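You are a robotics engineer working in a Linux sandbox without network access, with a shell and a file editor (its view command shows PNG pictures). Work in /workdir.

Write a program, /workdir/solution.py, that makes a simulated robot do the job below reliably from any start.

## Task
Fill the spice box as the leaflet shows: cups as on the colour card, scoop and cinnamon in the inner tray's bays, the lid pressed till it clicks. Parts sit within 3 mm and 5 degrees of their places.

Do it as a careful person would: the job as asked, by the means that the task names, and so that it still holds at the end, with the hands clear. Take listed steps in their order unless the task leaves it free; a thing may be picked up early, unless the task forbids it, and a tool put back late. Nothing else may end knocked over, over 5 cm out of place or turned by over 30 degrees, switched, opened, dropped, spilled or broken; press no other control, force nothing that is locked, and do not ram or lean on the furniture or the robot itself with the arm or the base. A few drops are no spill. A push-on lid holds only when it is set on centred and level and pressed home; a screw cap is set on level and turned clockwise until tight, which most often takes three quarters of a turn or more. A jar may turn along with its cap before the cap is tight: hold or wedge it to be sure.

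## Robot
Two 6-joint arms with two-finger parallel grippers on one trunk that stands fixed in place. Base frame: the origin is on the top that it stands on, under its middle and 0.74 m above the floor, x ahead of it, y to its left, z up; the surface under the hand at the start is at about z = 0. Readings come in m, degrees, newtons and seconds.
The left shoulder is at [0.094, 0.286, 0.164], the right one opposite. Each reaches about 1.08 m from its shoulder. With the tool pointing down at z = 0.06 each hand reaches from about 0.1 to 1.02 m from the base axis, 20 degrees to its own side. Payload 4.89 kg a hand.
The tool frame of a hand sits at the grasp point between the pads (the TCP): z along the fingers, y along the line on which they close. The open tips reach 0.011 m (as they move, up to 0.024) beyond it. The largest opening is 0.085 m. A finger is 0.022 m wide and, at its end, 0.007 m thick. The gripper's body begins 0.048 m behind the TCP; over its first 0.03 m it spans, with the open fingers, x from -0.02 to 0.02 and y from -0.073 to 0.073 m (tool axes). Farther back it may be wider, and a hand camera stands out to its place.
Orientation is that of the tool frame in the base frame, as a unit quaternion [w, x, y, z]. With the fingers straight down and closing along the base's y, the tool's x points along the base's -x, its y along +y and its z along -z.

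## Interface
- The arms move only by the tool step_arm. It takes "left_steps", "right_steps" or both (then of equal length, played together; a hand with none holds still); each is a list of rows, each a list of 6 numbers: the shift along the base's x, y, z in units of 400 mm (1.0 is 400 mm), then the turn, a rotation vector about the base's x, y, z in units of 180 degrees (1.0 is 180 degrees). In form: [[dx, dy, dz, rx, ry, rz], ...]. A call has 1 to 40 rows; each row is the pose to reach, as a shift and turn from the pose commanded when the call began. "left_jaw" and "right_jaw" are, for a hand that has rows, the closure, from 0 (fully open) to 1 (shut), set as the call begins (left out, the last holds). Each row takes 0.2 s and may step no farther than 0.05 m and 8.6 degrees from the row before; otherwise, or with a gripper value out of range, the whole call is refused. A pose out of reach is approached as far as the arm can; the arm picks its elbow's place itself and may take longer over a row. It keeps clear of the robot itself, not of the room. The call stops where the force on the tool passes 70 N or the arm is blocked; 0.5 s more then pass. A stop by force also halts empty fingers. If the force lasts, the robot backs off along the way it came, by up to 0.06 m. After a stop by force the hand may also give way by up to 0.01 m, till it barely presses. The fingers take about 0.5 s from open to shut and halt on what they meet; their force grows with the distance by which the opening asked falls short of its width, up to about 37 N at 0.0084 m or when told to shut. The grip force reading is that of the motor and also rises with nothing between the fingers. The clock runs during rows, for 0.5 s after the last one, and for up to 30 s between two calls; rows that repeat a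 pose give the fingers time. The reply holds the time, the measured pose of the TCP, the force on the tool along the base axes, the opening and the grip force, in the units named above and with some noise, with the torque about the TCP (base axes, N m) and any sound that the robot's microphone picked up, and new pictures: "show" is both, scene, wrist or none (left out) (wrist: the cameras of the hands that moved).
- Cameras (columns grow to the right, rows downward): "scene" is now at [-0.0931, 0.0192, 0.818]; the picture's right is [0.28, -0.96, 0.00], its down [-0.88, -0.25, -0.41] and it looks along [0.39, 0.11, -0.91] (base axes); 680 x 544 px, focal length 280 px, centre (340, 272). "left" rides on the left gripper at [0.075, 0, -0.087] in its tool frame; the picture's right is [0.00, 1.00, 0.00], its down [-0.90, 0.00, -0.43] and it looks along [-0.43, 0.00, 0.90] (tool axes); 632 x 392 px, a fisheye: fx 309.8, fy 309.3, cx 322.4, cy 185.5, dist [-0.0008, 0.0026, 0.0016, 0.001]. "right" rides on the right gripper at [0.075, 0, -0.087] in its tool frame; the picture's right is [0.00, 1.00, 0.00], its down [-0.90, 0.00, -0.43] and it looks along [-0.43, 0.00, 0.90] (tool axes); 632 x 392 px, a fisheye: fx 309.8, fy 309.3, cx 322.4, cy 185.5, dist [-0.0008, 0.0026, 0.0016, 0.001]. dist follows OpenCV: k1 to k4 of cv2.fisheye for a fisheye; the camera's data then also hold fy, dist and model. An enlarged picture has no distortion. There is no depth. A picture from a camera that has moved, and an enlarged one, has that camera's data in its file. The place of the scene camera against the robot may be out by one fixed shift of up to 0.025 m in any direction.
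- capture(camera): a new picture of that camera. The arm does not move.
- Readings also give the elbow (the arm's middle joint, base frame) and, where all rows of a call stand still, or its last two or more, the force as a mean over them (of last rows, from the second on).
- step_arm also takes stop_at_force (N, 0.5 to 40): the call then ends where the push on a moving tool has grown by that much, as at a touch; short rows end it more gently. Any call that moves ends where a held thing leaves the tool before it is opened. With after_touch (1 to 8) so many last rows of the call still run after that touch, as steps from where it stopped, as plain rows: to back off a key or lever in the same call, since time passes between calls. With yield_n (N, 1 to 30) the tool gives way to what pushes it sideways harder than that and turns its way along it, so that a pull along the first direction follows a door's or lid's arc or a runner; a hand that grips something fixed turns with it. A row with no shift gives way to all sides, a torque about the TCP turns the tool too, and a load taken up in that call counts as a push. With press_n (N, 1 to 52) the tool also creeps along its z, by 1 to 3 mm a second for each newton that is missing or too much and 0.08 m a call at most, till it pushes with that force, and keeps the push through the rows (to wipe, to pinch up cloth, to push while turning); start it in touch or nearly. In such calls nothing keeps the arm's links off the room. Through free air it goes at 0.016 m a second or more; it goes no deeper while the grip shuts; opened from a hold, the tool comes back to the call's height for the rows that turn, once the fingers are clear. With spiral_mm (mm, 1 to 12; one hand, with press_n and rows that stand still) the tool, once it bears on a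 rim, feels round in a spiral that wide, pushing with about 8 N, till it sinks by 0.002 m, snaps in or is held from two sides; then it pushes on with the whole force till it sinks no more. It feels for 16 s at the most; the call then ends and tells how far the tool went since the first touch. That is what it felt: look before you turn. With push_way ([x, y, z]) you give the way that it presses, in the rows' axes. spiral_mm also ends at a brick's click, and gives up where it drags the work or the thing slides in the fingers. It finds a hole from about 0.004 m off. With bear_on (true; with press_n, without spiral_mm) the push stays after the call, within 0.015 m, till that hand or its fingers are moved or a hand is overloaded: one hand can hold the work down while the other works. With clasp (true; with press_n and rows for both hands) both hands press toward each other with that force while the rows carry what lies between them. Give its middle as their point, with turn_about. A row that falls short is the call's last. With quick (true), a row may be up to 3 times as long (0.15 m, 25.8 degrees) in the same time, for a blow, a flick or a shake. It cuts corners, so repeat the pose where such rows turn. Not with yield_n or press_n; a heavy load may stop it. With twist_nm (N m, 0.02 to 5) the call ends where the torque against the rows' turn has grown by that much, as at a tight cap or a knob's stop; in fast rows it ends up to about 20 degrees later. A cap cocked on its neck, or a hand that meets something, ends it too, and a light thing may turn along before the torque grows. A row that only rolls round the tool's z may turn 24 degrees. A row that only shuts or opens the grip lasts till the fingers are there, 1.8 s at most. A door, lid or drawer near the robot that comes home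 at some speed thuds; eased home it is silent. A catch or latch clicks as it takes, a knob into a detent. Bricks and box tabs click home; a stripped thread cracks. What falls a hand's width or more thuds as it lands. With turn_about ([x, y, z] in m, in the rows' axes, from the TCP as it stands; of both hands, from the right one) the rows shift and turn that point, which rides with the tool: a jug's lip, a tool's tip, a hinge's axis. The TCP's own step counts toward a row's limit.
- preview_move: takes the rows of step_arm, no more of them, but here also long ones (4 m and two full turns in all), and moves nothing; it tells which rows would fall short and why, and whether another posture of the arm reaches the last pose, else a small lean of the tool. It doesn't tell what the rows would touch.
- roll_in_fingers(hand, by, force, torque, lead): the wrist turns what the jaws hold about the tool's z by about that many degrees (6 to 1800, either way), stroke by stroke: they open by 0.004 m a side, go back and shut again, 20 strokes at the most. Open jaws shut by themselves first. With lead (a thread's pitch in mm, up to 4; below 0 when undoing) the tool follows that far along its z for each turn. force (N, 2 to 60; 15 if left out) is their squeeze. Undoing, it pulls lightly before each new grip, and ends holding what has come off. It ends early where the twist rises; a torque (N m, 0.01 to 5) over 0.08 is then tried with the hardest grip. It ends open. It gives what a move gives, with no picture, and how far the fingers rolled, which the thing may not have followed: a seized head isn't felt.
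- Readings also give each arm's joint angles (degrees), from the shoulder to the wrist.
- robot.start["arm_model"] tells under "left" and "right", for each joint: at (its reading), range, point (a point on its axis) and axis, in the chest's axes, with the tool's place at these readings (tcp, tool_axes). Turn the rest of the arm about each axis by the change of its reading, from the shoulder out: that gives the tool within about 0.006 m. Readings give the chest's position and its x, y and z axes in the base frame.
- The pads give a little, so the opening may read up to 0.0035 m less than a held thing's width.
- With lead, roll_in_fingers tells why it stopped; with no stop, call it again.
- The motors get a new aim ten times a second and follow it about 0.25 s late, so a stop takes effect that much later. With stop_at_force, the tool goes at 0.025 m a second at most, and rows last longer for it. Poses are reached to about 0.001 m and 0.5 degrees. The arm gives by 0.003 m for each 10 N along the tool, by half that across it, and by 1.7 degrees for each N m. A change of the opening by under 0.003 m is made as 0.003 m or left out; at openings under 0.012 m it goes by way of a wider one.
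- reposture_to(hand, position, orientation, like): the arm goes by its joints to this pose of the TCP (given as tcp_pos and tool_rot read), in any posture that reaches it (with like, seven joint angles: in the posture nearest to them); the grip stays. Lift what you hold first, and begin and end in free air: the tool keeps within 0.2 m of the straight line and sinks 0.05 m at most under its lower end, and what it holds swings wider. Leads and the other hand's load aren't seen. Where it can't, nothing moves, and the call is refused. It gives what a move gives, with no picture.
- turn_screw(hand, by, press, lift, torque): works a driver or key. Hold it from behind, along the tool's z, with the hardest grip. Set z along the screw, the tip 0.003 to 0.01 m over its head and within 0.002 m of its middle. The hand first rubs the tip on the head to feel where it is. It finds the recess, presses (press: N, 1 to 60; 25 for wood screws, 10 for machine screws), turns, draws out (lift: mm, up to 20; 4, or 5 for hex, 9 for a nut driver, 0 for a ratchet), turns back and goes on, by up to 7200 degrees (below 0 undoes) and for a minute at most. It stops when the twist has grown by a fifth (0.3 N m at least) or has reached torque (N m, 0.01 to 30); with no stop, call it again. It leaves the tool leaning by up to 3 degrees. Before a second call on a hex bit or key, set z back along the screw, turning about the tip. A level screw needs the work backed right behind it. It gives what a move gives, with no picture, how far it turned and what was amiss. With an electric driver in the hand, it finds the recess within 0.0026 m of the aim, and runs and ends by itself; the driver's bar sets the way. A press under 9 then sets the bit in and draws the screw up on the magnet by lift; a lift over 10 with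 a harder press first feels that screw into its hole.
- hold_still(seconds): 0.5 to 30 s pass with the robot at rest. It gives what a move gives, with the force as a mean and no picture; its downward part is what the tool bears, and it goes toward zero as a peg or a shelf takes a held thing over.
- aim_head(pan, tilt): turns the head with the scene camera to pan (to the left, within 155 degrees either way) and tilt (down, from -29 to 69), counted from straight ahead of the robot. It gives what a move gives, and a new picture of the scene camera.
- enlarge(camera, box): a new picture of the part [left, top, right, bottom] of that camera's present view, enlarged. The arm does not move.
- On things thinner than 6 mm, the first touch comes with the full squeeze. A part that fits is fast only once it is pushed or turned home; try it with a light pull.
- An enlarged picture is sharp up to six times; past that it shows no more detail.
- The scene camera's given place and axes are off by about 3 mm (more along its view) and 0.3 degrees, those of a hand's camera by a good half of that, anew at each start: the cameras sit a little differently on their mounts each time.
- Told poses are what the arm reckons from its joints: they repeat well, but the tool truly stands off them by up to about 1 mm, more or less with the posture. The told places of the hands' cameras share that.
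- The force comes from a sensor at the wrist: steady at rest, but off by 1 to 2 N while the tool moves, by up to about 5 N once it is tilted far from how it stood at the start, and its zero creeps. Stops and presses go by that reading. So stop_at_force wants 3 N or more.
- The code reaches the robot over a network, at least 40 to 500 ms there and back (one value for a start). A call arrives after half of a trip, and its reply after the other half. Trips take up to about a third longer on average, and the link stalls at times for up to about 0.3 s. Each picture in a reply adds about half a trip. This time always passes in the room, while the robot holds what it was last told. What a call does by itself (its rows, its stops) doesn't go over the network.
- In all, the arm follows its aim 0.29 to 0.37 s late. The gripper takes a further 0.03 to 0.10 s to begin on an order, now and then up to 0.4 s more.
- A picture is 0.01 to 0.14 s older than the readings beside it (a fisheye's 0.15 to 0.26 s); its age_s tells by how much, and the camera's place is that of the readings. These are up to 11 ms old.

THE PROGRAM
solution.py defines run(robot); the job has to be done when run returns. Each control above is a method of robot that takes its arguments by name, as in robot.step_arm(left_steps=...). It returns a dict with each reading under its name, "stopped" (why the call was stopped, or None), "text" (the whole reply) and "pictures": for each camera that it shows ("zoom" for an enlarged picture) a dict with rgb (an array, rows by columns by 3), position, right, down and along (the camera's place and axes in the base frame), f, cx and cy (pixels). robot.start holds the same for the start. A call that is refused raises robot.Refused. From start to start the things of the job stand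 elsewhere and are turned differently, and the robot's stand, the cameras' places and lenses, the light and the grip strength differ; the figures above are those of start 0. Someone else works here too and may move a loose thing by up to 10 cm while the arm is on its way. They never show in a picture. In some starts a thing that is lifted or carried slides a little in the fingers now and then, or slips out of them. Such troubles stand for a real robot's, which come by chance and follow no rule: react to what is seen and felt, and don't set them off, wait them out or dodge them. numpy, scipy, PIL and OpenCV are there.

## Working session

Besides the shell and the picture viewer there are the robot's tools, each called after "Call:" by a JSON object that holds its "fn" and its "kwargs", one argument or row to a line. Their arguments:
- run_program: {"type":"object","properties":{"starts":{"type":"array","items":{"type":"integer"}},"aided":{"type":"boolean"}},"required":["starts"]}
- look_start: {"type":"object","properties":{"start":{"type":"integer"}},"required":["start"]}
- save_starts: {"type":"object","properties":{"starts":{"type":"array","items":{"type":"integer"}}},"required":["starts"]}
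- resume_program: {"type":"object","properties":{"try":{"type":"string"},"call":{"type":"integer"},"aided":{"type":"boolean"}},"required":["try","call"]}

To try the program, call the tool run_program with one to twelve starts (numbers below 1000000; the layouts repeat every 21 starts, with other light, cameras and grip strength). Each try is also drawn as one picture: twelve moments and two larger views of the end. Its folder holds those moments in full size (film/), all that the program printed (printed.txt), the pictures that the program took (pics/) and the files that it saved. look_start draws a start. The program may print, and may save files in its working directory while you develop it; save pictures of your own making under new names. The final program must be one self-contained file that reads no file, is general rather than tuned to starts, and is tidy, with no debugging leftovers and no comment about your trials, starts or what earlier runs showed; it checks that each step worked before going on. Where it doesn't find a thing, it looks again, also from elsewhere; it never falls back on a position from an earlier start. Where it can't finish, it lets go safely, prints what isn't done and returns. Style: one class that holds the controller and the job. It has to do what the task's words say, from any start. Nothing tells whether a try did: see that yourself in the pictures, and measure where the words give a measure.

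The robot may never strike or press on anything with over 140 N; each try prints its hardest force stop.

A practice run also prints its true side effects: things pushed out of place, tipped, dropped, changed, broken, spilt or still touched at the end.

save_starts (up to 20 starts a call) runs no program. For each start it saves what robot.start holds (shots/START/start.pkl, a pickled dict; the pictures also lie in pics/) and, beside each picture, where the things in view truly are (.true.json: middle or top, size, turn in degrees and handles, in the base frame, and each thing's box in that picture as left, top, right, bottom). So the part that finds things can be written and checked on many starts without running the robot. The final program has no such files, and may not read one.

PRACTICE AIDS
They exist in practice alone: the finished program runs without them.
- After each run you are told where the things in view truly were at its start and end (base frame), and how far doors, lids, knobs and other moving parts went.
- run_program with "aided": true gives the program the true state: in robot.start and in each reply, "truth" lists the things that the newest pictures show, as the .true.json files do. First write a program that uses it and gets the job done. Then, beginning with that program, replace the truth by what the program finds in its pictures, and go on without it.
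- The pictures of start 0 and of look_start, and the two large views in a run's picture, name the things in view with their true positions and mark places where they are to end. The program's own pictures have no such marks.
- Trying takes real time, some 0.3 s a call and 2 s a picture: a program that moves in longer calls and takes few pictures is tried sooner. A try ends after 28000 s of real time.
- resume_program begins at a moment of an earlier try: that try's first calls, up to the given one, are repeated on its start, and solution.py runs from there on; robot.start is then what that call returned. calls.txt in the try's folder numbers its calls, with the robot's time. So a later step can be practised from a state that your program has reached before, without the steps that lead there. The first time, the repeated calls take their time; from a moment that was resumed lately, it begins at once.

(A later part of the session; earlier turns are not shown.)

```bash
cd /workdir; for r in runs/00[3-9]_* runs/01[0-3]_*; do echo "== $r $(wc -l < $r/printed.txt) lines; $(grep -c . $r/calls.txt) calls"; done; for r in 003_start0 004_start0 005_start0 006_start0; do echo "== $r"; cut -c1-220 runs/$r/printed.txt | head -36; done
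```

```text
== runs/003_start0 84 lines; 11 calls
== runs/004_start0 32 lines; 15 calls
== runs/005_start0 15 lines; 48 calls
== runs/006_start0 85 lines; 30 calls
== runs/007_start0 20 lines; 42 calls
== runs/007_start1 25 lines; 52 calls
== runs/007_start12 25 lines; 52 calls
== runs/008_start0 15 lines; 17 calls
== runs/009_start0 12 lines; 72 calls
== runs/010_start0 70 lines; 89 calls
== runs/011_start12 56 lines; 243 calls
== runs/012_start0 57 lines; 102 calls
== runs/013_start3 60 lines; 60 calls
== 003_start0
[{'name': 'spice box', 'centre': [0.273, 0.119, 0.037], 'size': [0.186, 0.186, 0.074], 'yaw': -95.0, 'tilt': 0, 'foot_top_z': [0.0, 0.074]}, {'name': 'salt cup', 'centre': [0.455, 0.379, 0.019], 'size': [0.056, 0.056, 0.
time: 2.5
left_tcp_pos: [0.3, 0.5998, 0.4004]
left_tool_rot: [0.001, 0.0, 1.0, 0.0]
left_force: [0.1, -0.2, 0.0]
left_wrist_torque: [0.04, 0.0, 0.0]
left_gripper_width: 0.0851
left_gripper_force: 0.1
left_joint angles: [-63.5, -29.4, 0.0, 103.4, 74.0, 89.9, -63.5]
left_elbow: [-0.0272, 0.2299, 0.5341]
right_tcp_pos: [0.5525, -0.0999, 0.3122]
right_tool_rot: [0.001, 0.0, 1.0, 0.0]
right_force: [0.0, -0.2, -0.1]
right_wrist_torque: [0.03, 0.0, 0.0]
right_gripper_width: 0.0851
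right_gripper_force: 0.1
right_joint angles: [19.8, 10.9, 0.0, 83.1, 94.1, 90.0, 19.9]
right_elbow: [0.1331, -0.3861, 0.581]
left joints allow a turn about the tool's z of: [110.0, -230.0]
chest position: [-0.0, -0.0001, 0.1641]
chest axes: [[1.0, 0.0001, 0.0], [-0.0001, 1.0, 0.0], [0.0, 0.0, 1.0]]
head pan, tilt: [16.1, 66.0]
time: 6.3
left_tcp_pos: [0.3001, 0.5995, 0.4004]
left_tool_rot: [0.0, 0.0, 1.0, 0.0]
left_force: [-0.3, -0.1, 0.0]
left_wrist_torque: [0.02, -0.07, 0.0]
left_gripper_width: 0.0851
left_gripper_force: 0.0
left_joint angles: [-63.4, -29.4, 0.0, 103.4, 74.0, 90.0, -63.4]
left_elbow: [-0.0272, 0.2299, 0.5341]
right_tcp_pos: [0.2994, -0.5494, 0.3995]
right_tool_rot: [0.001, 0.0, 1.0, 0.0]
right_force: [-0.2, 0.2, 0.2]
right_wrist_torque: [-0.02, -0.01, -0.01]
right_gripper_width: 0.0851
== 004_start0
L00 4.04 times; it has an f, cx and cy of its own
L01 4.80 times; it has an f, cx and cy of its own
L02 4.78 times; it has an f, cx and cy of its own
L03 3.97 times; it has an f, cx and cy of its own
L10 3.49 times; it has an f, cx and cy of its own
L11 4.17 times; it has an f, cx and cy of its own
L12 4.13 times; it has an f, cx and cy of its own
L13 3.43 times; it has an f, cx and cy of its own
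-57 is not a number from 0 to 392
-66 is not a number from 0 to 392
-66 is not a number from 0 to 392
-55 is not a number from 0 to 392
Traceback (most recent call last):
  File "solution.py", line 58, in run
    look('left','spice box',0.18,140)
    ~~~~^^^^^^^^^^^^^^^^^^^^^^^^^^^^^
  File "solution.py", line 57, in look
    zoom(h,r['pictures'][h],c,half,n+'_z')
    ~~~~^^^^^^^^^^^^^^^^^^^^^^^^^^^^^^^^^^
  File "solution.py", line 43, in zoom
    u=proj(pic,P); z=robot.enlarge(camera=cam,box=[int(u[0]-half),int(u[1]-half),int(u[0]+half),int(u[1]+half)]); x.save(name,z); print(name,z['text'])
                     ~~~~~~~~~~~~~^^^^^^^^^^^^^^^^^^^^^^^^^^^^^^^^^^^^^^^^^^^^^^^^^^^^^^^^^^^^^^^^^^^^^^^^^^^^^^
Refused: -30 is not a number from 0 to 392
== 005_start0
spice_box_z 1.90 times; it has an f, cx and cy of its own
spice_boxb_z 1.75 times; it has an f, cx and cy of its own
spice_boxc_z 1.49 times; it has an f, cx and cy of its own
salt_cup_z 5.12 times; it has an f, cx and cy of its own
salt_cupb_z 4.34 times; it has an f, cx and cy of its own
cardamom_cup_z 5.04 times; it has an f, cx and cy of its own
coriander_cup_z 5.04 times; it has an f, cx and cy of its own
inner_tray_z 2.05 times; it has an f, cx and cy of its own
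inner_trayb_z 1.49 times; it has an f, cx and cy of its own
spice_scoop_z 4.32 times; it has an f, cx and cy of its own
spice_scoopb_z 2.92 times; it has an f, cx and cy of its own
cinnamon_bundle_z 4.33 times; it has an f, cx and cy of its own
cinnamon_bundleb_z 2.98 times; it has an f, cx and cy of its own
spice_box_lid_z 1.82 times; it has an f, cx and cy of its own
spice_box_lidb_z 1.51 times; it has an f, cx and cy of its own
== 006_start0
STOP stopped in row 14 (left hand): the force on the tool changed by as much as was asked; the commanded pose now lies on the row's line, as far along as the tool got
jaw 0 t=10.7 p=[0.3703, 0.4998, 0.011] F=[-0.1, 0.5, 0.4] T=[-0.09, -0.06, 0.01] w=0.0851 gf=0.2 stop=stopped in row 14 (left hand): the force on the tool changed by as much as was asked; the commanded pose now lies on t
STOP stopped in row 10 (left hand): the force on the tool changed by as much as was asked; the commanded pose now lies on the row's line, as far along as the tool got
jaw 0.3 t=15.0 p=[0.3696, 0.5002, 0.0193] F=[-0.2, -0.4, 0.5] T=[0.06, -0.08, 0.02] w=0.0593 gf=0.0 stop=stopped in row 10 (left hand): the force on the tool changed by as much as was asked; the commanded pose now lies o
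STOP stopped in row 9 (left hand): the force on the tool changed by as much as was asked; the commanded pose now lies on the row's line, as far along as the tool got
jaw 0.45 t=19.0 p=[0.3702, 0.5003, 0.0215] F=[0.1, -0.3, 0.8] T=[0.04, -0.01, 0.01] w=0.0471 gf=0.0 stop=stopped in row 9 (left hand): the force on the tool changed by as much as was asked; the commanded pose now lies on
STOP stopped in row 8 (left hand): the force on the tool changed by as much as was asked; the commanded pose now lies on the row's line, as far along as the tool got
jaw 0.6 t=23.1 p=[0.37, 0.4999, 0.0232] F=[-0.2, -0.2, 0.4] T=[0.02, -0.05, 0.01] w=0.0346 gf=0.0 stop=stopped in row 8 (left hand): the force on the tool changed by as much as was asked; the commanded pose now lies on t
STOP stopped in row 8 (left hand): the force on the tool changed by as much as was asked; the commanded pose now lies on the row's line, as far along as the tool got
jaw 0.75 t=26.9 p=[0.3702, 0.4998, 0.0243] F=[0.1, -0.2, 1.0] T=[0.04, -0.03, 0.0] w=0.0213 gf=0.1 stop=stopped in row 8 (left hand): the force on the tool changed by as much as was asked; the commanded pose now lies on 
STOP stopped in row 8 (left hand): the force on the tool changed by as much as was asked; the commanded pose now lies on the row's line, as far along as the tool got
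jaw 1.0 t=30.7 p=[0.3699, 0.4999, 0.024] F=[-0.2, -0.4, 1.1] T=[0.06, -0.07, 0.0] w=0.0 gf=26.7 stop=stopped in row 8 (left hand): the force on the tool changed by as much as was asked; the commanded pose now lies on the
time: 30.7
left_tcp_pos: [0.3699, 0.4999, 0.024]
left_tool_rot: [0.0, 0.0, 1.0, 0.0]
left_force: [-0.2, -0.4, 1.1]
left_wrist_torque: [0.06, -0.07, 0.0]
left_gripper_width: 0.0
left_gripper_force: 26.7
left_joint angles: [-39.2, -4.5, 0.0, 149.6, 145.2, 90.0, -39.2]
left_elbow: [0.039, 0.3943, 0.588]
right_tcp_pos: [0.4497, -0.3499, 0.3999]
right_tool_rot: [0.001, 0.0, 1.0, 0.0]
right_force: [-0.4, 0.2, 0.0]
right_wrist_torque: [-0.01, -0.07, -0.01]
right_gripper_width: 0.0851
right_gripper_force: 0.0
right_joint angles: [-9.6, -15.5, 0.0, 95.5, 80.1, 90.0, -9.6]
right_elbow: [-0.0509, -0.3939, 0.5739]
left joints allow a turn about the tool's z of: [130.0, -210.0]
chest position: [-0.0, -0.0001, 0.1641]
chest axes: [[1.0, 0.0, 0.0], [0.0, 1.0, 0.0], [0.0, 0.0, 1.0]]
head pan, tilt: [16.1, 66.0]
stopped in row 8 (left hand): the force on the tool changed by as much as was asked; the commanded pose now lies on the row's line, as far along as the tool got
STOP stopped in row 10 (left hand): the force on the tool changed by as much as was asked; the commanded pose now lies on the row's line, as far along as the tool got
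fill t=38.8 p=[0.4547, 0.3786, 0.0545] F=[-0.1, -0.2, 1.0] T=[0.01, -0.01, 0.0] w=0.0236 gf=0.1 stop=stopped in row 10 (left hand): the force on the tool changed by as much as was asked; the commanded pose now lies on th
```

```bash
cd /workdir; for r in 006_start0; do cut -c1-150 runs/$r/printed.txt | tail -42 | grep -v "^left\|^right\|^chest\|^head"; done; for r in 007_start0 008_start0 009_start0 010_start0; do echo "== $r"; cut -c1-170 runs/$r/printed.txt | grep -v "^STOP" | head -48; done
```

```text
open 0.5 t=47.4 p=[0.4545, 0.3795, 0.0567] F=[-0.2, -0.2, -0.8] T=[0.04, -0.04, 0.0] w=0.0437 gf=0.0 stop=None
      salt cup [0.454, 0.379, 0.021] yaw 12.0 tilt 0 z [0.002, 0.04]
open 0.45 t=49.7 p=[0.4545, 0.3794, 0.0568] F=[-0.3, -0.1, -0.7] T=[0.01, -0.05, 0.0] w=0.0479 gf=0.0 stop=None
      salt cup [0.455, 0.379, 0.021] yaw 12.0 tilt 0 z [0.002, 0.04]
lift t=51.8 p=[0.4545, 0.3793, 0.15] F=[-0.1, 0.0, -1.1] T=[0.01, -0.03, -0.01] w=0.0479 gf=0.2 stop=None
      salt cup [0.455, 0.379, 0.114] yaw 12.0 tilt 0 z [0.095, 0.133]
over t=55.0 p=[0.2728, 0.1199, 0.1496] F=[-0.2, 0.3, -1.0] T=[-0.03, -0.03, 0.0] w=0.0479 gf=0.1 stop=None
      spice box [0.273, 0.119, 0.037] yaw -95.0 tilt 0 z [0.0, 0.074]
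      salt cup [0.273, 0.12, 0.114] yaw 12.0 tilt 0 z [0.095, 0.133]
STOP stopped in row 10 (left hand): the force on the tool changed by as much as was asked; the commanded pose now lies on the row's line, as far along
down t=59.6 p=[0.2736, 0.119, 0.0577] F=[0.1, -0.3, -0.3] T=[0.04, 0.0, 0.0] w=0.0483 gf=0.1 stop=stopped in row 10 (left hand): the force on the tool
      spice box [0.273, 0.119, 0.037] yaw -95.0 tilt 0 z [0.0, 0.074]
      salt cup [0.273, 0.119, 0.023] yaw 12.0 tilt 0 z [0.004, 0.042]
rel t=61.6 p=[0.2733, 0.1188, 0.0598] F=[0.4, 0.2, 6.1] T=[0.13, -0.06, -0.02] w=0.0239 gf=0.5 stop=None
      spice box [0.273, 0.119, 0.037] yaw -95.0 tilt 0 z [0.0, 0.074]
      salt cup [0.274, 0.115, 0.025] yaw 12.0 tilt 4 z [0.003, 0.046]
time: 61.6
up t=63.7 p=[0.2723, 0.1197, 0.1503] F=[-0.1, 0.0, -0.1] T=[0.0, -0.03, -0.03] w=0.0239 gf=0.0 stop=None
      spice box [0.273, 0.119, 0.037] yaw -95.0 tilt 0 z [0.0, 0.074]
      salt cup [0.272, 0.118, 0.023] yaw 12.0 tilt 0 z [0.004, 0.042]
== 007_start0
salt cup fill 0.0481 jaw 0.56 ([-0.4, -0.6, -36.6], 1, 0.0, -0.4, 0.0388)
   lift ([-0.4, -0.7, -36.2], 1, 0.012, -1.1, 0.0388)
   shake ([0.3, 0.0, -36.4], 1, 0.011, 0.0, 0.0384) None
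   rel ([0.0, -0.9, -37.0], 0, 0.0, 0.5, 0.0171)
turmeric cup fill 0.0483 jaw 0.5 ([0.0, 0.3, -35.6], 1, 0.0, 0.0, 0.0433)
   lift ([0.2, -0.7, -36.3], 1, 0.012, -0.4, 0.0433)
   shake ([0.2, -0.1, -36.4], 1, 0.012, -0.2, 0.0433) None
   rel ([0.3, 0.0, -36.7], 0, 0.0, -0.1, 0.0167)
chilli cup fill 0.0483 jaw 0.42 ([-0.2, 0.0, -35.1], 0, 0.001, -0.7, 0.0502)
   lift ([-2.2, 8.0, -48.1], 0, 0.0, -0.3, 0.0498)
   shake ([-2.8, 8.1, -48.6], 0, 0.0, 0.0, 0.0498) None
   rel ([-2.2, 17.4, -41.6], 2, -0.001, 15.8, 0.0171)
mustard seed cup fill 0.0483 jaw 0.56 ([0.0, -0.7, -36.9], 1, 0.0, -0.2, 0.0388)
   lift ([-0.8, -1.0, -36.0], 1, 0.011, -1.2, 0.0388)
   shake ([-0.4, -0.8, -36.7], 1, 0.012, -1.0, 0.0388) None
   rel ([0.4, -0.6, -37.1], 0, 0.0, 0.2, 0.0167)
== 008_start0
{'stopped': None, 'text': 'every row is in reach', 'every row is in reach': '', 'truth': [{'name': 'spice box', 'centre': [0.273, 0.119, 0.037], 'size': [0.186, 0.186, 0.
{'stopped': None, 'text': "left hand would fall short: row 2, 3 (row 2: the arm would meet the robot's body; short by 0.071 m and 0.0 degrees; no clear posture reaches th
0 0.055 left hand would fall short: row 8, 9, 10, 11, 12, 13, 14, 15, 16, 17, 18, 19 (row 8: the arm would meet the robot's body; short by 0.004 m and 0.0 degrees; no cle
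0 0.15 left hand would fall short: row 10, 11, 12, 13, 14, 15, 16, 17, 18, 19 (row 10: the arm would meet the robot's body; short by 0.004 m and 0.0 degrees; no clear pos
90 0.055 left hand would fall short: row 8, 9, 10, 11, 12, 13, 14, 15, 16, 17, 18, 19 (row 8: the arm would meet the robot's body; short by 0.004 m and 0.0 degrees; no cl
90 0.15 left hand would fall short: row 10, 11, 12, 13, 14, 15, 16, 17, 18, 19 (row 10: the arm would meet the robot's body; short by 0.004 m and 0.0 degrees; no clear po
180 0.055 left hand would fall short: row 8, 9, 10, 11, 12, 13, 14, 15, 16, 17, 18, 19 (row 8: the arm would meet the robot's body; short by 0.004 m and 0.0 degrees; no c
180 0.15 left hand would fall short: row 10, 11, 12, 13, 14, 15, 16, 17, 18, 19 (row 10: the arm would meet the robot's body; short by 0.004 m and 0.0 degrees; no clear p
-90 0.055 left hand would fall short: row 8, 9, 10, 11, 12, 13, 14, 15, 16, 17, 18, 19 (row 8: the arm would meet the robot's body; short by 0.004 m and 0.0 degrees; no c
-90 0.15 left hand would fall short: row 10, 11, 12, 13, 14, 15, 16, 17, 18, 19 (row 10: the arm would meet the robot's body; short by 0.004 m and 0.0 degrees; no clear p
pole 0 left hand would fall short: row 10, 11 (row 10: the arm would meet the robot's body; short by 0.016 m and 0.0 degrees; no clear posture reaches the last pose from 
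pole 90 every row is in reach
pole 180 left hand would fall short: row 1, 2, 3, 4, 5, 6, 7, 8, 9, 10, 11 (row 1: joint 6 at its end (1 is at the shoulder); short by 0.053 m and 31.0 degrees; no clear 
pole -90 every row is in reach
far left hand would fall short: row 2, 3, 4, 5, 6, 7, 8, 9, 10 (row 2: the arm would meet the other arm; short by 0.007 m and 0.0 degrees; no clear posture reaches the la
== 009_start0
camera toward base
0.125: -90:None  -60:None  -30:(28, 50)  0:(28, 50)  30:None  60:None  90:None  
0.145: -90:None  -60:(36, 50)  -30:(24, 50)  0:(20, 50)  30:(34, 50)  60:None  90:None  
0.165: -90:None  -60:(30, 50)  -30:(18, 50)  0:(14, 50)  30:(26, 50)  60:(44, 50)  90:None  
0.19: -90:None  -60:(22, 50)  -30:(12, 50)  0:(10, 50)  30:(16, 50)  60:(30, 50)  90:None  
0.21: -90:(46, 50)  -60:(14, 50)  -30:(6, 50)  0:(6, 50)  30:(8, 50)  60:(18, 50)  90:(44, 50)  
camera outward
0.125: -90:None  -60:None  -30:(28, 50)  0:(24, 50)  30:None*J  60:NoneJ  90:None  
0.145: -90:None  -60:(36, 50)  -30:(24, 50)  0:(20, 50)  30:None*J  60:NoneJ  90:None  
0.165: -90:None  -60:(30, 50)  -30:(18, 50)  0:(14, 50)  30:None*J  60:NoneJ  90:None  
0.19: -90:None  -60:(22, 50)  -30:(12, 50)  0:(10, 50)  30:None*J  60:(14, 50)  90:(48, 50)  
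0.21: -90:(46, 50)  -60:(14, 50)  -30:(6, 50)  0:(6, 50)  30:None*J  60:(8, 50)  90:(20, 50)  
== 010_start0
table 0.0000 [-0.7, -0.3, 1.1] 0.0015 [0.175, -0.142, 0.014]
bay floor 0.0033 [-0.3, -0.1, 0.6] 0.0011 [0.175, -0.142, 0.014]
bay wall 0.0079 [-0.2, -0.1, 0.9] 0.0015 [0.175, -0.142, 0.014]
rim 0.0100 [-0.3, -0.1, 1.0] 0.0015 [0.175, -0.142, 0.014]
knob 0.0273 [-0.5, 0.0, 0.8] 0.0015 [0.176, -0.142, 0.014]
scoop+ 0.0134 [0.1, 0.6, 0.6] 0.0008 [0.479, -0.249, 0.007]
scoop- 0.0143 [0.0, 0.5, 2.1] 0.0015 [0.479, -0.249, 0.007]
cin 0.0177 [-0.2, 0.1, 0.6] 0.0015 [0.424, -0.153, 0.009]
lid knob 0.0403 [-0.4, 0.0, 0.5] 0.0015 [0.473, 0.01, 0.02]
lid glass 0.0161 [-1.3, 0.3, 2.1] 0.0015 [0.473, 0.01, 0.02]
lid ring 0.0164 [-0.3, 0.2, 0.7] 0.0015 [0.473, 0.01, 0.02]
grip t=101.2 p=[0.4735, 0.01, 0.0469] F=[-0.5, 0.1, 0.1] T=[0.12, -0.09, 0.03] w=0.0281 gf=36.7 stop=None
      spice box [0.273, 0.119, 0.037] yaw -95.0 tilt 0 z [0.0, 0.074]
      spice box lid [0.473, 0.01, 0.02] yaw -90.0 tilt 0 z [0.0, 0.04]
lift t=103.0 p=[0.4732, 0.0097, 0.15] F=[-0.1, -0.3, -1.8] T=[0.05, -0.01, -0.01] w=0.0281 gf=36.7 stop=None
      spice box [0.273, 0.119, 0.037] yaw -95.0 tilt 0 z [0.0, 0.074]
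      spice box lid [0.473, 0.01, 0.123] yaw -90.0 tilt 0 z [0.103, 0.143]
over t=105.5 p=[0.2736, 0.1188, 0.1499] F=[-0.1, -0.4, -1.4] T=[0.07, -0.01, 0.0] w=0.0281 gf=36.5 stop=None
      spice box [0.273, 0.119, 0.037] yaw -95.0 tilt 0 z [0.0, 0.074]
      spice box lid [0.273, 0.119, 0.123] yaw -90.0 tilt 0 z [0.103, 0.143]
down t=109.8 p=[0.274, 0.1192, 0.1103] F=[-0.6, -0.1, 0.4] T=[0.04, -0.06, 0.0] w=0.0281 gf=36.6 stop=stopped in row 12 (right hand): the force on the tool changed by as 
      spice box [0.273, 0.119, 0.037] yaw -95.0 tilt 0 z [0.0, 0.074]
      spice box lid [0.274, 0.119, 0.083] yaw -90.0 tilt 0 z [0.063, 0.103]
rel t=111.6 p=[0.2729, 0.1191, 0.11] F=[-0.5, -0.4, 0.2] T=[0.06, -0.07, 0.0] w=0.0464 gf=0.1 stop=None
      spice box [0.273, 0.119, 0.037] yaw -95.0 tilt 0 z [0.0, 0.074]
      spice box lid [0.274, 0.119, 0.083] yaw -90.0 tilt 0 z [0.063, 0.103]
touch t=118.0 p=[0.2726, 0.1185, 0.1276] F=[-0.1, 0.1, 0.6] T=[-0.01, -0.01, -0.01] w=0.0 gf=26.9 stop=stopped in row 13 (right hand): the force on the tool changed by as
      spice box [0.273, 0.119, 0.037] yaw -95.0 tilt 0 z [0.0, 0.074]
      spice box lid [0.274, 0.119, 0.083] yaw -90.0 tilt 0 z [0.063, 0.103]
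press 8 t=120.4 p=[0.2726, 0.1187, 0.1275] F=[-1.5, -1.5, 7.2] T=[-0.06, -0.01, 0.0] w=0.0 gf=27.1 stop=None
      spice box [0.273, 0.119, 0.037] yaw -95.0 tilt 0 z [0.0, 0.074]
      spice box lid [0.274, 0.119, 0.083] yaw -90.0 tilt 0 z [0.063, 0.103]
['left_mean force', 'right_mean force', "right joints allow a turn about the tool's z of"] ["right joints allow a turn about the tool's z of: [120.0, -230.0]"]
press 15 t=122.8 p=[0.2726, 0.1188, 0.1274] F=[-2.8, -3.0, 14.8] T=[-0.15, -0.01, 0.0] w=0.0 gf=27.4 stop=None
      spice box [0.273, 0.119, 0.037] yaw -95.0 tilt 0 z [0.0, 0.074]
      spice box lid [0.274, 0.12, 0.083] yaw -90.0 tilt 0 z [0.063, 0.103]
['left_mean force', 'right_mean force', "right joints allow a turn about the tool's z of"] ["right joints allow a turn about the tool's z of: [120.0, -230.0]"]
press 25 t=125.2 p=[0.2726, 0.1189, 0.1273] F=[-4.1, -5.7, 24.1] T=[-0.17, 0.05, 0.0] w=0.0 gf=26.6 stop=None
      spice box [0.273, 0.119, 0.037] yaw -95.0 tilt 0 z [0.0, 0.074]
      spice box lid [0.274, 0.12, 0.083] yaw -90.0 tilt 0 z [0.063, 0.103]
['left_mean force', 'right_mean force', "right joints allow a turn about the tool's z of"] ["right joints allow a turn about the tool's z of: [120.0, -230.0]"]
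press 35 t=127.6 p=[0.2725, 0.1185, 0.1263] F=[-6.7, -9.3, 34.7] T=[-0.31, 0.05, 0.0] w=0.0 gf=27.3 stop=None
      spice box [0.273, 0.119, 0.037] yaw -95.0 tilt 0 z [0.0, 0.074]
      spice box lid [0.274, 0.119, 0.082] yaw -90.0 tilt 0 z [0.062, 0.102]
   heard: snap
['left_mean force', 'right_mean force', "right joints allow a turn about the tool's z of", 'heard'] ["right joints allow a turn about the tool's z of: [120.0, -230.0]", '
press 45 t=130.0 p=[0.2725, 0.1185, 0.1263] F=[-7.3, -10.8, 45.4] T=[-0.32, 0.14, -0.02] w=0.0 gf=27.2 stop=None
      spice box [0.274, 0.119, 0.037] yaw -95.0 tilt 0 z [0.0, 0.074]
```

```bash
cd /workdir; for r in 011_start12 012_start0 013_start3; do echo "== $r"; cut -c1-200 runs/$r/printed.txt | grep -v "^STOP" | head -58; done; tail -32 runs/013_start3/solution.py
```

```text
== 011_start12
salt left spread [0.484, 0.256, 0.056, -0.0, 0.0] -> [0.292, 0.077, 0.06, 0.0, 0.0] t 8.0
   down -0.0004 0.0343
salt left spread [0.292, 0.082, 0.06, -0.0, 0.0] -> [0.292, 0.077, 0.06, 0.0, 0.0] t 34.2
   down -0.0009 0.0379
   DONE salt [0. 2. 0.] 38
cardamom left spread [0.478, 0.486, 0.056, 0.0, 0.0] -> [0.322, 0.025, 0.06, -60.0, 0.0] t 55.7
   down -0.0009 0.0376
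   DONE cardamom [1.3 1.5 0. ] -59
chilli left spread [0.391, 0.229, 0.056, -0.0, 0.0] -> [0.262, 0.025, 0.06, 60.0, 0.0] t 83.0
   down -0.0009 0.0379
chilli left spread [0.267, 0.023, 0.06, 0.0, 0.0] -> [0.262, 0.025, 0.06, 60.0, 0.0] t 107.6
   down -0.0008 0.0379
chilli left spread [0.266, 0.023, 0.06, 0.0, 0.0] -> [0.261, 0.023, 0.06, 60.0, 0.0] t 132.0
   down -0.0008 0.0384
chilli left spread [0.266, 0.021, 0.06, 0.0, 0.0] -> [0.261, 0.022, 0.06, 60.0, 0.0] t 156.6
   down -0.0009 0.0379
chilli left spread [0.256, 0.025, 0.06, -0.0, 0.0] -> [0.26, 0.021, 0.06, 60.0, 0.0] t 181.2
   down -0.0008 0.0384
turmeric left spread [0.377, 0.347, 0.056, 0.0, 0.0] -> [0.23, 0.073, 0.06, -0.0, 0.0] t 205.7
   down -0.0006 0.0379
   DONE turmeric [0.5 4.  0. ] 80
cumin left spread [0.077, 0.14, 0.056, -0.0, 0.0] -> [0.26, 0.125, 0.06, -60.0, 0.0] t 231.2
   down -0.0004 0.0379
   DONE cumin [3.8 3.5 0. ] -52
   preview right [0.287 0.412 0.056 0.    0.   ] right hand would fall short: row 10, 11, 12, 13 (row 10: the arm would meet the other arm; short by 0.084 m and 0.0 degrees; no clear posture reaches t
   preview right [  0.287   0.412   0.056 -15.      0.   ] right hand would fall short: row 9, 10, 11, 12, 13 (row 9: the arm would meet the other arm; short by 0.004 m and 0.0 degrees; no clear postu
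   preview right [ 0.287  0.412  0.056 15.     0.   ] right hand would fall short: row 10, 11, 12, 13 (row 10: the arm would meet the other arm; short by 0.067 m and 1.0 degrees; no clear posture reac
   preview right [  0.287   0.412   0.056 -30.      0.   ] right hand would fall short: row 9, 10, 11, 12, 13 (row 9: the arm would meet the other arm; short by 0.013 m and 0.0 degrees; no clear postu
coriander left  [0.287, 0.412, 0.034, -0.0, 3.0] -> [0.31, 0.41, 0.034, 0.0, 3.0] t 262.4
   down -0.0 0.0552
coriander left spread [0.31, 0.41, 0.056, 0.0, 0.0] -> [0.32, 0.125, 0.06, 60.0, 0.0] t 286.7
   down -0.0005 0.0379
   DONE coriander [ 3.3 -2.5  0. ] -11
mustard left  [0.237, 0.551, 0.034, 0.0, 6.0] -> [0.261, 0.57, 0.034, 0.0, 6.0] t 310.3
   down -0.0007 0.0548
mustard left spread [0.259, 0.57, 0.056, 0.0, 0.0] -> [0.35, 0.073, 0.06, 0.0, 0.0] t 335.8
   down -0.0011 0.0384
   DONE mustard [-0.5 -2.   0. ] 12
tray right  [0.161, -0.127, 0.035, 0.0, 0.0] -> [0.29, 0.073, 0.077, -88.0, 0.0] t 366.8
   down 0.0 0.0208
   DONE tray [0. 0. 0.] 0
   preview right [ 2.16e-01 -2.84e-01  3.00e-02 -4.10e+01  2.40e+01] right hand would fall short: row 11 (row 11: the arm would meet the robot's body; short by 0.042 m and 0.0 degrees; no clear postur
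   preview right [ 2.16e-01 -2.84e-01  3.00e-02 -4.10e+01  2.40e+01] right hand would fall short: row 11 (row 11: the arm would meet the robot's body; short by 0.042 m and 0.0 degrees; no clear postur
   preview right [ 2.02e-01 -2.72e-01  3.00e-02  1.39e+02  3.30e+01] right hand would fall short: row 9, 10, 11, 12, 13 (row 9: joint 6 at its end (1 is at the shoulder); short by 0.013 m and 133.0 de
   preview right [ 2.02e-01 -2.72e-01  3.00e-02  1.39e+02  3.30e+01] right hand would fall short: row 9, 10, 11, 12, 13 (row 9: joint 6 at its end (1 is at the shoulder); short by 0.013 m and 133.0 de
   preview right [ 2.16e-01 -2.84e-01  3.00e-02 -4.10e+01  2.40e+01] right hand would fall short: row 11 (row 11: the arm would meet the robot's body; short by 0.042 m and 0.0 degrees; no clear postur
   preview right [ 2.16e-01 -2.84e-01  3.00e-02 -4.10e+01  2.40e+01] right hand would fall short: row 11 (row 11: the arm would meet the robot's body; short by 0.042 m and 0.0 degrees; no clear postur
   preview right [ 2.02e-01 -2.72e-01  3.00e-02  1.39e+02  3.30e+01] right hand would fall short: row 9, 10, 11, 12, 13 (row 9: joint 6 at its end (1 is at the shoulder); short by 0.013 m and 133.0 de
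   preview right [ 2.02e-01 -2.72e-01  3.00e-02  1.39e+02  3.30e+01] right hand would fall short: row 9, 10, 11, 12, 13 (row 9: joint 6 at its end (1 is at the shoulder); short by 0.013 m and 133.0 de
NOPLAN cinnamon
scoop right  [0.3, -0.229, 0.028, 43.0, 0.0] -> [0.248, 0.065, 0.073, 90.0, 0.0] t 393.0
   down -0.0002 0.012
   DONE scoop [0. 0. 0.] 0
lid right  [0.473, -0.04, 0.045, 0.0, 0.0] -> [0.29, 0.073, 0.108, 0.0, 0.0] t 422.2
   down 0.0005 0.0281
   DONE lid [0. 0. 0.] -90
== 012_start0
back 3 extent 6.4 moved [ 0.    -0.006  0.   ] [-0.1, 2.0, 2.4] 0.0167
back 6 extent 7.6 moved [ 0.    -0.005  0.   ] [-0.1, 1.3, 0.4] 0.0167
back 9 extent 12.1 moved [ 0.    -0.008  0.   ] [-0.1, 1.5, 1.4] 0.0167
back 12 extent 12.8 moved [ 0.    -0.008  0.   ] [0.4, 0.9, 1.0] 0.0167
back 16 extent 14.0 moved [ 0.    -0.007  0.   ] [-0.1, 0.5, 0.2] 0.0167
back 20 extent 14.0 moved [ 0.    -0.005  0.   ] [0.0, 1.2, 0.7] 0.0167
back 26 extent 13.4 moved [ 0.    -0.001  0.   ] [-0.6, 1.2, 0.5] 0.0167
back 33 extent 16.0 moved [0. 0. 0.] [0.2, -0.1, -0.2] 0.0167
back 40 extent 19.2 moved [0. 0. 0.] [-0.1, 0.1, -0.1] 0.0167
side 5 extent 11.2 moved [ 0.    -0.002  0.   ] [-0.2, 0.7, 0.4] 0.0167
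side 12 extent 11.4 moved [ 0.    -0.003  0.   ] [-0.5, -0.4, 0.0] 0.0167
side 20 extent 11.7 moved [ 0.    -0.003  0.   ] [0.1, 0.1, -0.2] 0.0167
side 30 extent 11.7 moved [ 0.    -0.003  0.   ] [-0.7, 0.6, 0.0] 0.0167
side 40 extent 11.0 moved [ 0.    -0.002  0.   ] [-0.2, 0.8, 0.2] 0.0167
0.0555 0.56 in ([0.4, -0.1, -36.3], 0, 0.0, [-0.2, 0.0, 0.1], 0.0167)
   open ([0.3, -0.1, -36.6], 0, 0.0, [-0.1, 0.3, 0.7], 0.0388)
   lift ([0.2, 0.1, -36.8], 0, 0.01, [-0.1, -0.1, -0.4], 0.0384)
   down ([0.1, 0.2, -36.1], 0, 0.0, [0.1, -0.3, 1.0], 0.0384)
   rel 0.64 ([0.1, -2.4, -36.8], 1, 0.0, [-0.1, 0.0, 3.2], 0.0308)
   rel 0.7 ([-0.1, -3.3, -35.9], 2, 0.0, [-0.5, -0.5, 3.7], 0.0247)
   rel 0.8 ([-0.2, -6.5, -37.3], 0, 0.0, [-0.1, 0.2, 3.6], 0.0167)
0.0575 0.56 in ([0.2, 0.7, -38.4], 0, 0.0, [0.0, -0.1, -0.3], 0.0167)
   open ([0.3, -0.3, -37.2], 0, 0.001, [0.1, 0.1, -1.2], 0.0384)
   lift ([0.5, -0.5, -37.6], 0, 0.011, [-0.4, 0.1, -1.2], 0.0384)
   down ([0.5, -0.6, -37.6], 0, 0.0, [0.5, 0.0, 0.2], 0.0384)
   rel 0.64 ([0.6, -0.6, -37.6], 0, 0.0, [0.0, -0.2, -0.2], 0.0304)
   rel 0.7 ([0.5, -0.6, -37.5], 0, 0.0, [0.0, -0.1, 0.0], 0.0243)
   rel 0.8 ([0.5, -0.6, -37.5], 0, 0.0, [0.1, -0.3, 0.0], 0.0175)
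0.0555 0.6 in ([0.1, 0.3, -37.0], 0, 0.0, [0.2, -0.1, 0.1], 0.0175)
   open ([0.1, 0.3, -36.9], 0, 0.0, [0.2, -0.2, -0.6], 0.0346)
   lift ([0.1, 0.5, -37.0], 0, 0.009, [-0.1, 0.1, -1.2], 0.0346)
   down ([0.2, -0.6, -36.6], 0, 0.0, [-0.7, -0.1, 3.4], 0.0346)
   rel 0.64 ([0.1, 0.4, -36.9], 0, 0.0, [-0.4, -0.2, 3.5], 0.0293)
   rel 0.7 ([0.1, -0.7, -36.1], 0, 0.0, [0.1, 0.2, 0.4], 0.0239)
   rel 0.8 ([0.2, -0.6, -36.0], 0, 0.0, [0.2, 0.0, 0.0], 0.016)
0.0575 0.6 in ([-0.1, 0.5, -38.9], 0, 0.0, [0.0, 0.3, -0.1], 0.016)
   open ([0.0, 0.5, -37.7], 1, 0.0, [-0.4, 0.3, -0.7], 0.0334)
   lift ([0.3, 0.6, -38.3], 1, 0.009, [0.3, -0.3, -1.5], 0.0334)
   down ([0.2, 0.6, -38.1], 0, 0.0, [0.2, -0.3, 0.6], 0.0334)
   rel 0.64 ([0.3, -0.4, -37.8], 0, 0.0, [-0.1, 0.0, -0.5], 0.0312)
   rel 0.7 ([0.3, -0.3, -37.8], 0, 0.0, [0.2, -0.4, -0.5], 0.0243)
   rel 0.8 ([0.3, -0.3, -37.7], 0, 0.0, [-0.3, -0.1, -0.7], 0.0171)
0.053 0.6 in ([0.0, 0.4, -33.8], 0, 0.0, [-0.4, -0.3, -0.3], 0.0171)
   open ([0.1, -0.2, -34.8], 0, 0.0, [-1.0, -0.2, 2.8], 0.0304)
   lift ([0.2, 0.0, -43.8], 0, 0.0, [0.2, -0.2, -0.4], 0.0334)
   down ([0.2, -0.5, -41.2], 0, 0.0, [-6.0, -1.0, 21.1], 0.035)
   rel 0.64 ([-0.5, 0.6, -36.8], 0, 0.0, [-0.4, 0.4, 1.0], 0.0296)
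   rel 0.7 ([-0.4, 0.6, -37.0], 0, 0.0, [-0.6, -0.3, 0.1], 0.0255)
   rel 0.8 ([-0.4, 0.6, -36.9], 0, 0.0, [-0.5, 0.0, -0.2], 0.0167)
0.051 0.62 in ([0.1, -0.3, -31.9], 0, 0.0, [-0.2, -0.1, 0.1], 0.0167)
   open ([0.1, -0.3, -31.5], 0, 0.0, [0.0, -0.4, -0.7], 0.0327)
   lift ([0.5, 0.0, -31.1], 0, 0.01, [0.0, -0.1, -1.2], 0.0327)
   down ([0.1, -0.3, -31.7], 0, 0.0, [0.3, -0.1, 0.3], 0.0327)
   rel 0.64 ([0.2, -0.3, -30.7], 0, 0.0, [0.0, -0.5, -0.2], 0.0312)
   rel 0.7 ([0.1, -0.3, -31.0], 0, 0.0, [-0.1, -0.3, 0.6], 0.0239)
   rel 0.8 ([0.1, -0.3, -31.0], 0, 0.0, [0.0, -0.5, -0.1], 0.0171)
== 013_start3
far    3.1 [-0.3  0.   0.3] [ 0.25 -0.07  0.02]
 still 4.2 [-0.   0.3  0.4] [ 0.08 -0.08  0.1 ]
 still 5.7 [-0.   0.3  0.4] [ 0.08 -0.08  0.1 ]
 down  7.1 [ 0.3 -0.2  0.1] [ 0.25 -0.07  0.1 ]
 still 8.2 [ 0.2 -0.1  0.3] [ 0.08 -0.08  0.1 ]
 slow  10.3 [0.4 0.  0.2] [ 0.08 -0.08  0.1 ]
 +.5x  11.3 [-0.1  0.   0.3] [ 0.08 -0.08  0.1 ]
 +.5y  12.4 [-0.3  0.6  0.2] [ 0.08 -0.08  0.1 ]
 -2xy  13.5 [-0.1 -0.2  0.1] [ 0.08 -0.08  0.1 ]
 up    14.8 [-0.1  0.1  0.2] [ 0.09 -0.24  0.1 ]
far    19.3 [-0.2  0.1 -0.3] [-0.25  0.03 -0.2 ]
 still 20.5 [-0.2 -0.  -0.4] [-0.25  0.03 -0.34]
 still 21.9 [-0.2 -0.  -0.4] [-0.25  0.03 -0.34]
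 down  23.4 [-0.3 -0.1 -0.2] [-0.15  0.07 -0.34]
 still 24.5 [-0.2 -0.1  0.1] [-0.21 -0.08 -0.34]
 slow  26.6 [ 0.1 -0.   0.1] [-0.25  0.03 -0.34]
 +.5x  27.6 [-0.4 -0.   0.2] [-0.21 -0.08 -0.34]
 +.5y  28.7 [-0.7  0.4  0.1] [-0.25  0.03 -0.34]
 -2xy  29.8 [-0.1 -0.2 -0.1] [-0.21 -0.08 -0.34]
 up    31.1 [-0.3  0.2 -0.2] [-0.32 -0.12 -0.34]
far    35.3 [0.1 0.4 0.3] [-0.16 -0.   -0.01]
 still 36.4 [0.2 0.4 0.3] [-0.16 -0.    0.16]
 still 37.8 [0.2 0.4 0.3] [-0.16 -0.    0.16]
 down  39.5 [-0.3  0.3  0.4] [-0.16 -0.    0.16]
 still 40.5 [-0.3  0.4  0.1] [-0.16 -0.    0.16]
 slow  42.6 [-0.4  0.4 -0.3] [-0.16 -0.    0.16]
 +.5x  43.6 [ 0.   0.6 -0.3] [-0.16 -0.    0.16]
 +.5y  44.7 [ 0.1  0.1 -0.2] [-0.16 -0.    0.16]
 -2xy  45.7 [-0.5  0.5 -0.1] [-0.16 -0.    0.16]
 up    47.0 [-0.1  0.6  0.1] [-0.32 -0.16  0.16]
far    48.6 [-1.2  0.8 -0.1] [-1.13 -1.08  0.07]
 still 49.7 [-0.7  0.2  0. ] [-1.39 -1.32  0.07]
 still 51.1 [-0.7  0.2  0. ] [-1.39 -1.32  0.07]
 down  52.2 [-0.7 -0.3 39.4] [-1.35 -1.48  0.07]
 still 53.2 [-0.6 -0.3 39.3] [-1.35 -1.48  0.07]
 slow  54.3 [-0.6 -0.3 69.3] [-1.35 -1.48  0.07]
 +.5x  55.4 [-1.1 -0.3 69.3] [-1.35 -1.48  0.07]
 +.5y  56.4 [-0.7 -0.1 69. ] [-1.25 -1.53  0.07]
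 -2xy  57.5 [-1.   0.1 68.5] [-1.18 -1.18  0.07]
 up    58.8 [-3.4  1.9 56.3] [0.87 1.09 0.23]
far    60.8 [-0.4  0.4 68.4] [-0.21  0.14 -0.22]
 still 61.9 [-0.4  0.1 68.3] [-0.09  0.24 -0.33]
 still 63.4 [-0.3  0.1 68.3] [-0.09  0.24 -0.33]
 down  64.9 [-0.  -0.  68.6] [-0.09  0.24 -0.33]
 still 65.9 [-0.1 -0.  68.7] [-0.09  0.24 -0.33]
 slow  67.9 [-0.2 -0.  68.1] [-0.09  0.24 -0.33]
 +.5x  69.0 [-0.8 -0.  68.2] [-0.09  0.24 -0.33]
 +.5y  70.1 [-0.8 -0.5 68.2] [-0.09  0.24 -0.33]
 -2xy  71.1 [-0.5  0.3 68.2] [-0.09  0.24 -0.33]
 up    72.4 [-0.9  0.4 68.8] [-0.1   0.13 -0.33]
far    74.5 [-0.6  1.1 68.3] [ 0.19 -0.31  0.22]
 still 75.5 [-0.5  1.  68.3] [ 0.05 -0.22  0.11]
 still 77.0 [-0.5  1.  68.3] [ 0.05 -0.22  0.11]
 down  78.5 [-0.2  0.7 68.5] [ 0.05 -0.22  0.11]
 still 79.6 [-0.2  0.7 68.5] [ 0.05 -0.22  0.11]
 slow  81.6 [-0.3  0.8 68.4] [ 0.05 -0.22  0.11]
 +.5x  82.7 [-0.9  0.9 68.5] [ 0.05 -0.22  0.11]
 +.5y  83.8 [-0.9  0.4 68.5] [ 0.05 -0.22  0.11]
        pickle.dump(r,open(name+'.pkl','wb'))
def proj(p,P):
    d=np.array(P,float)-p['position']; c=np.stack([d@p['right'],d@p['down'],d@p['along']],-1)
    if p.get('model')=='fisheye':
        r=np.hypot(c[...,0],c[...,1]); th=np.arctan2(r,c[...,2]); k=p['dist']
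        td=th*(1+k[0]*th**2+k[1]*th**4+k[2]*th**6+k[3]*th**8); s=td/np.maximum(r,1e-9)
        return np.stack([p['cx']+p['f']*c[...,0]*s,p['cy']+p['fy']*c[...,1]*s],-1)
    return np.stack([p['cx']+p['f']*c[...,0]/c[...,2],p['cy']+p['f']*c[...,1]/c[...,2]],-1)
def brief(r,h,names=()):
    s=f"t={r['time']} p={r[h+'_tcp_pos']} F={r[h+'_force']} T={r[h+'_wrist_torque']} w={r[h+'_gripper_width']} gf={r[h+'_gripper_force']} stop={r['stopped']}"
    for t in r.get('truth',[]):
        if t['name'] in names: s+=f"\n      {t['name']} {t['centre']} yaw {t['yaw']} tilt {t['tilt']} z {t['foot_top_z']}"
    for l in r['text'].split('\n'):
        if 'sound' in l or 'heard' in l: s+='\n   '+l
    return s
def run(robot):
    x=X(robot); h='left'; rng=np.random.default_rng(0)
    def show(tag,r):
        e=(np.array(r[h+'_tcp_pos'])-x.p[h])*1000; a=np.degrees((q2R(r[h+'_tool_rot'])*x.R[h].inv()).as_rotvec())
        print(tag,r['time'],e.round(1),a.round(2))
    for k in range(6):
        p=np.array([.3,.15,.2])+rng.uniform(-.08,.08,3)*[1,1,0]; yaw=rng.uniform(-90,90)
        show('far   ',x.move(h,p,tool(yaw),hold=0))
        show(' still',x.move(h,p,hold=0))
        show(' still',x.move(h,p,hold=2))
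        show(' down ',x.move(h,p-[0,0,.04],step=.015,hold=0))
        show(' still',x.move(h,p-[0,0,.04],hold=0))
        show(' slow ',x.move(h,p-[0,0,.07],step=.005,hold=0,stop_at_force=4))
        show(' +.5x ',x.move(h,p-[-.0005,0,.07],hold=0))
        show(' +.5y ',x.move(h,p-[-.0005,-.0005,.07],hold=0))
        show(' -2xy ',x.move(h,p-[.0015,.0015,.07],hold=0))
        show(' up   ',x.move(h,p-[.0015,.0015,0],hold=0))
```

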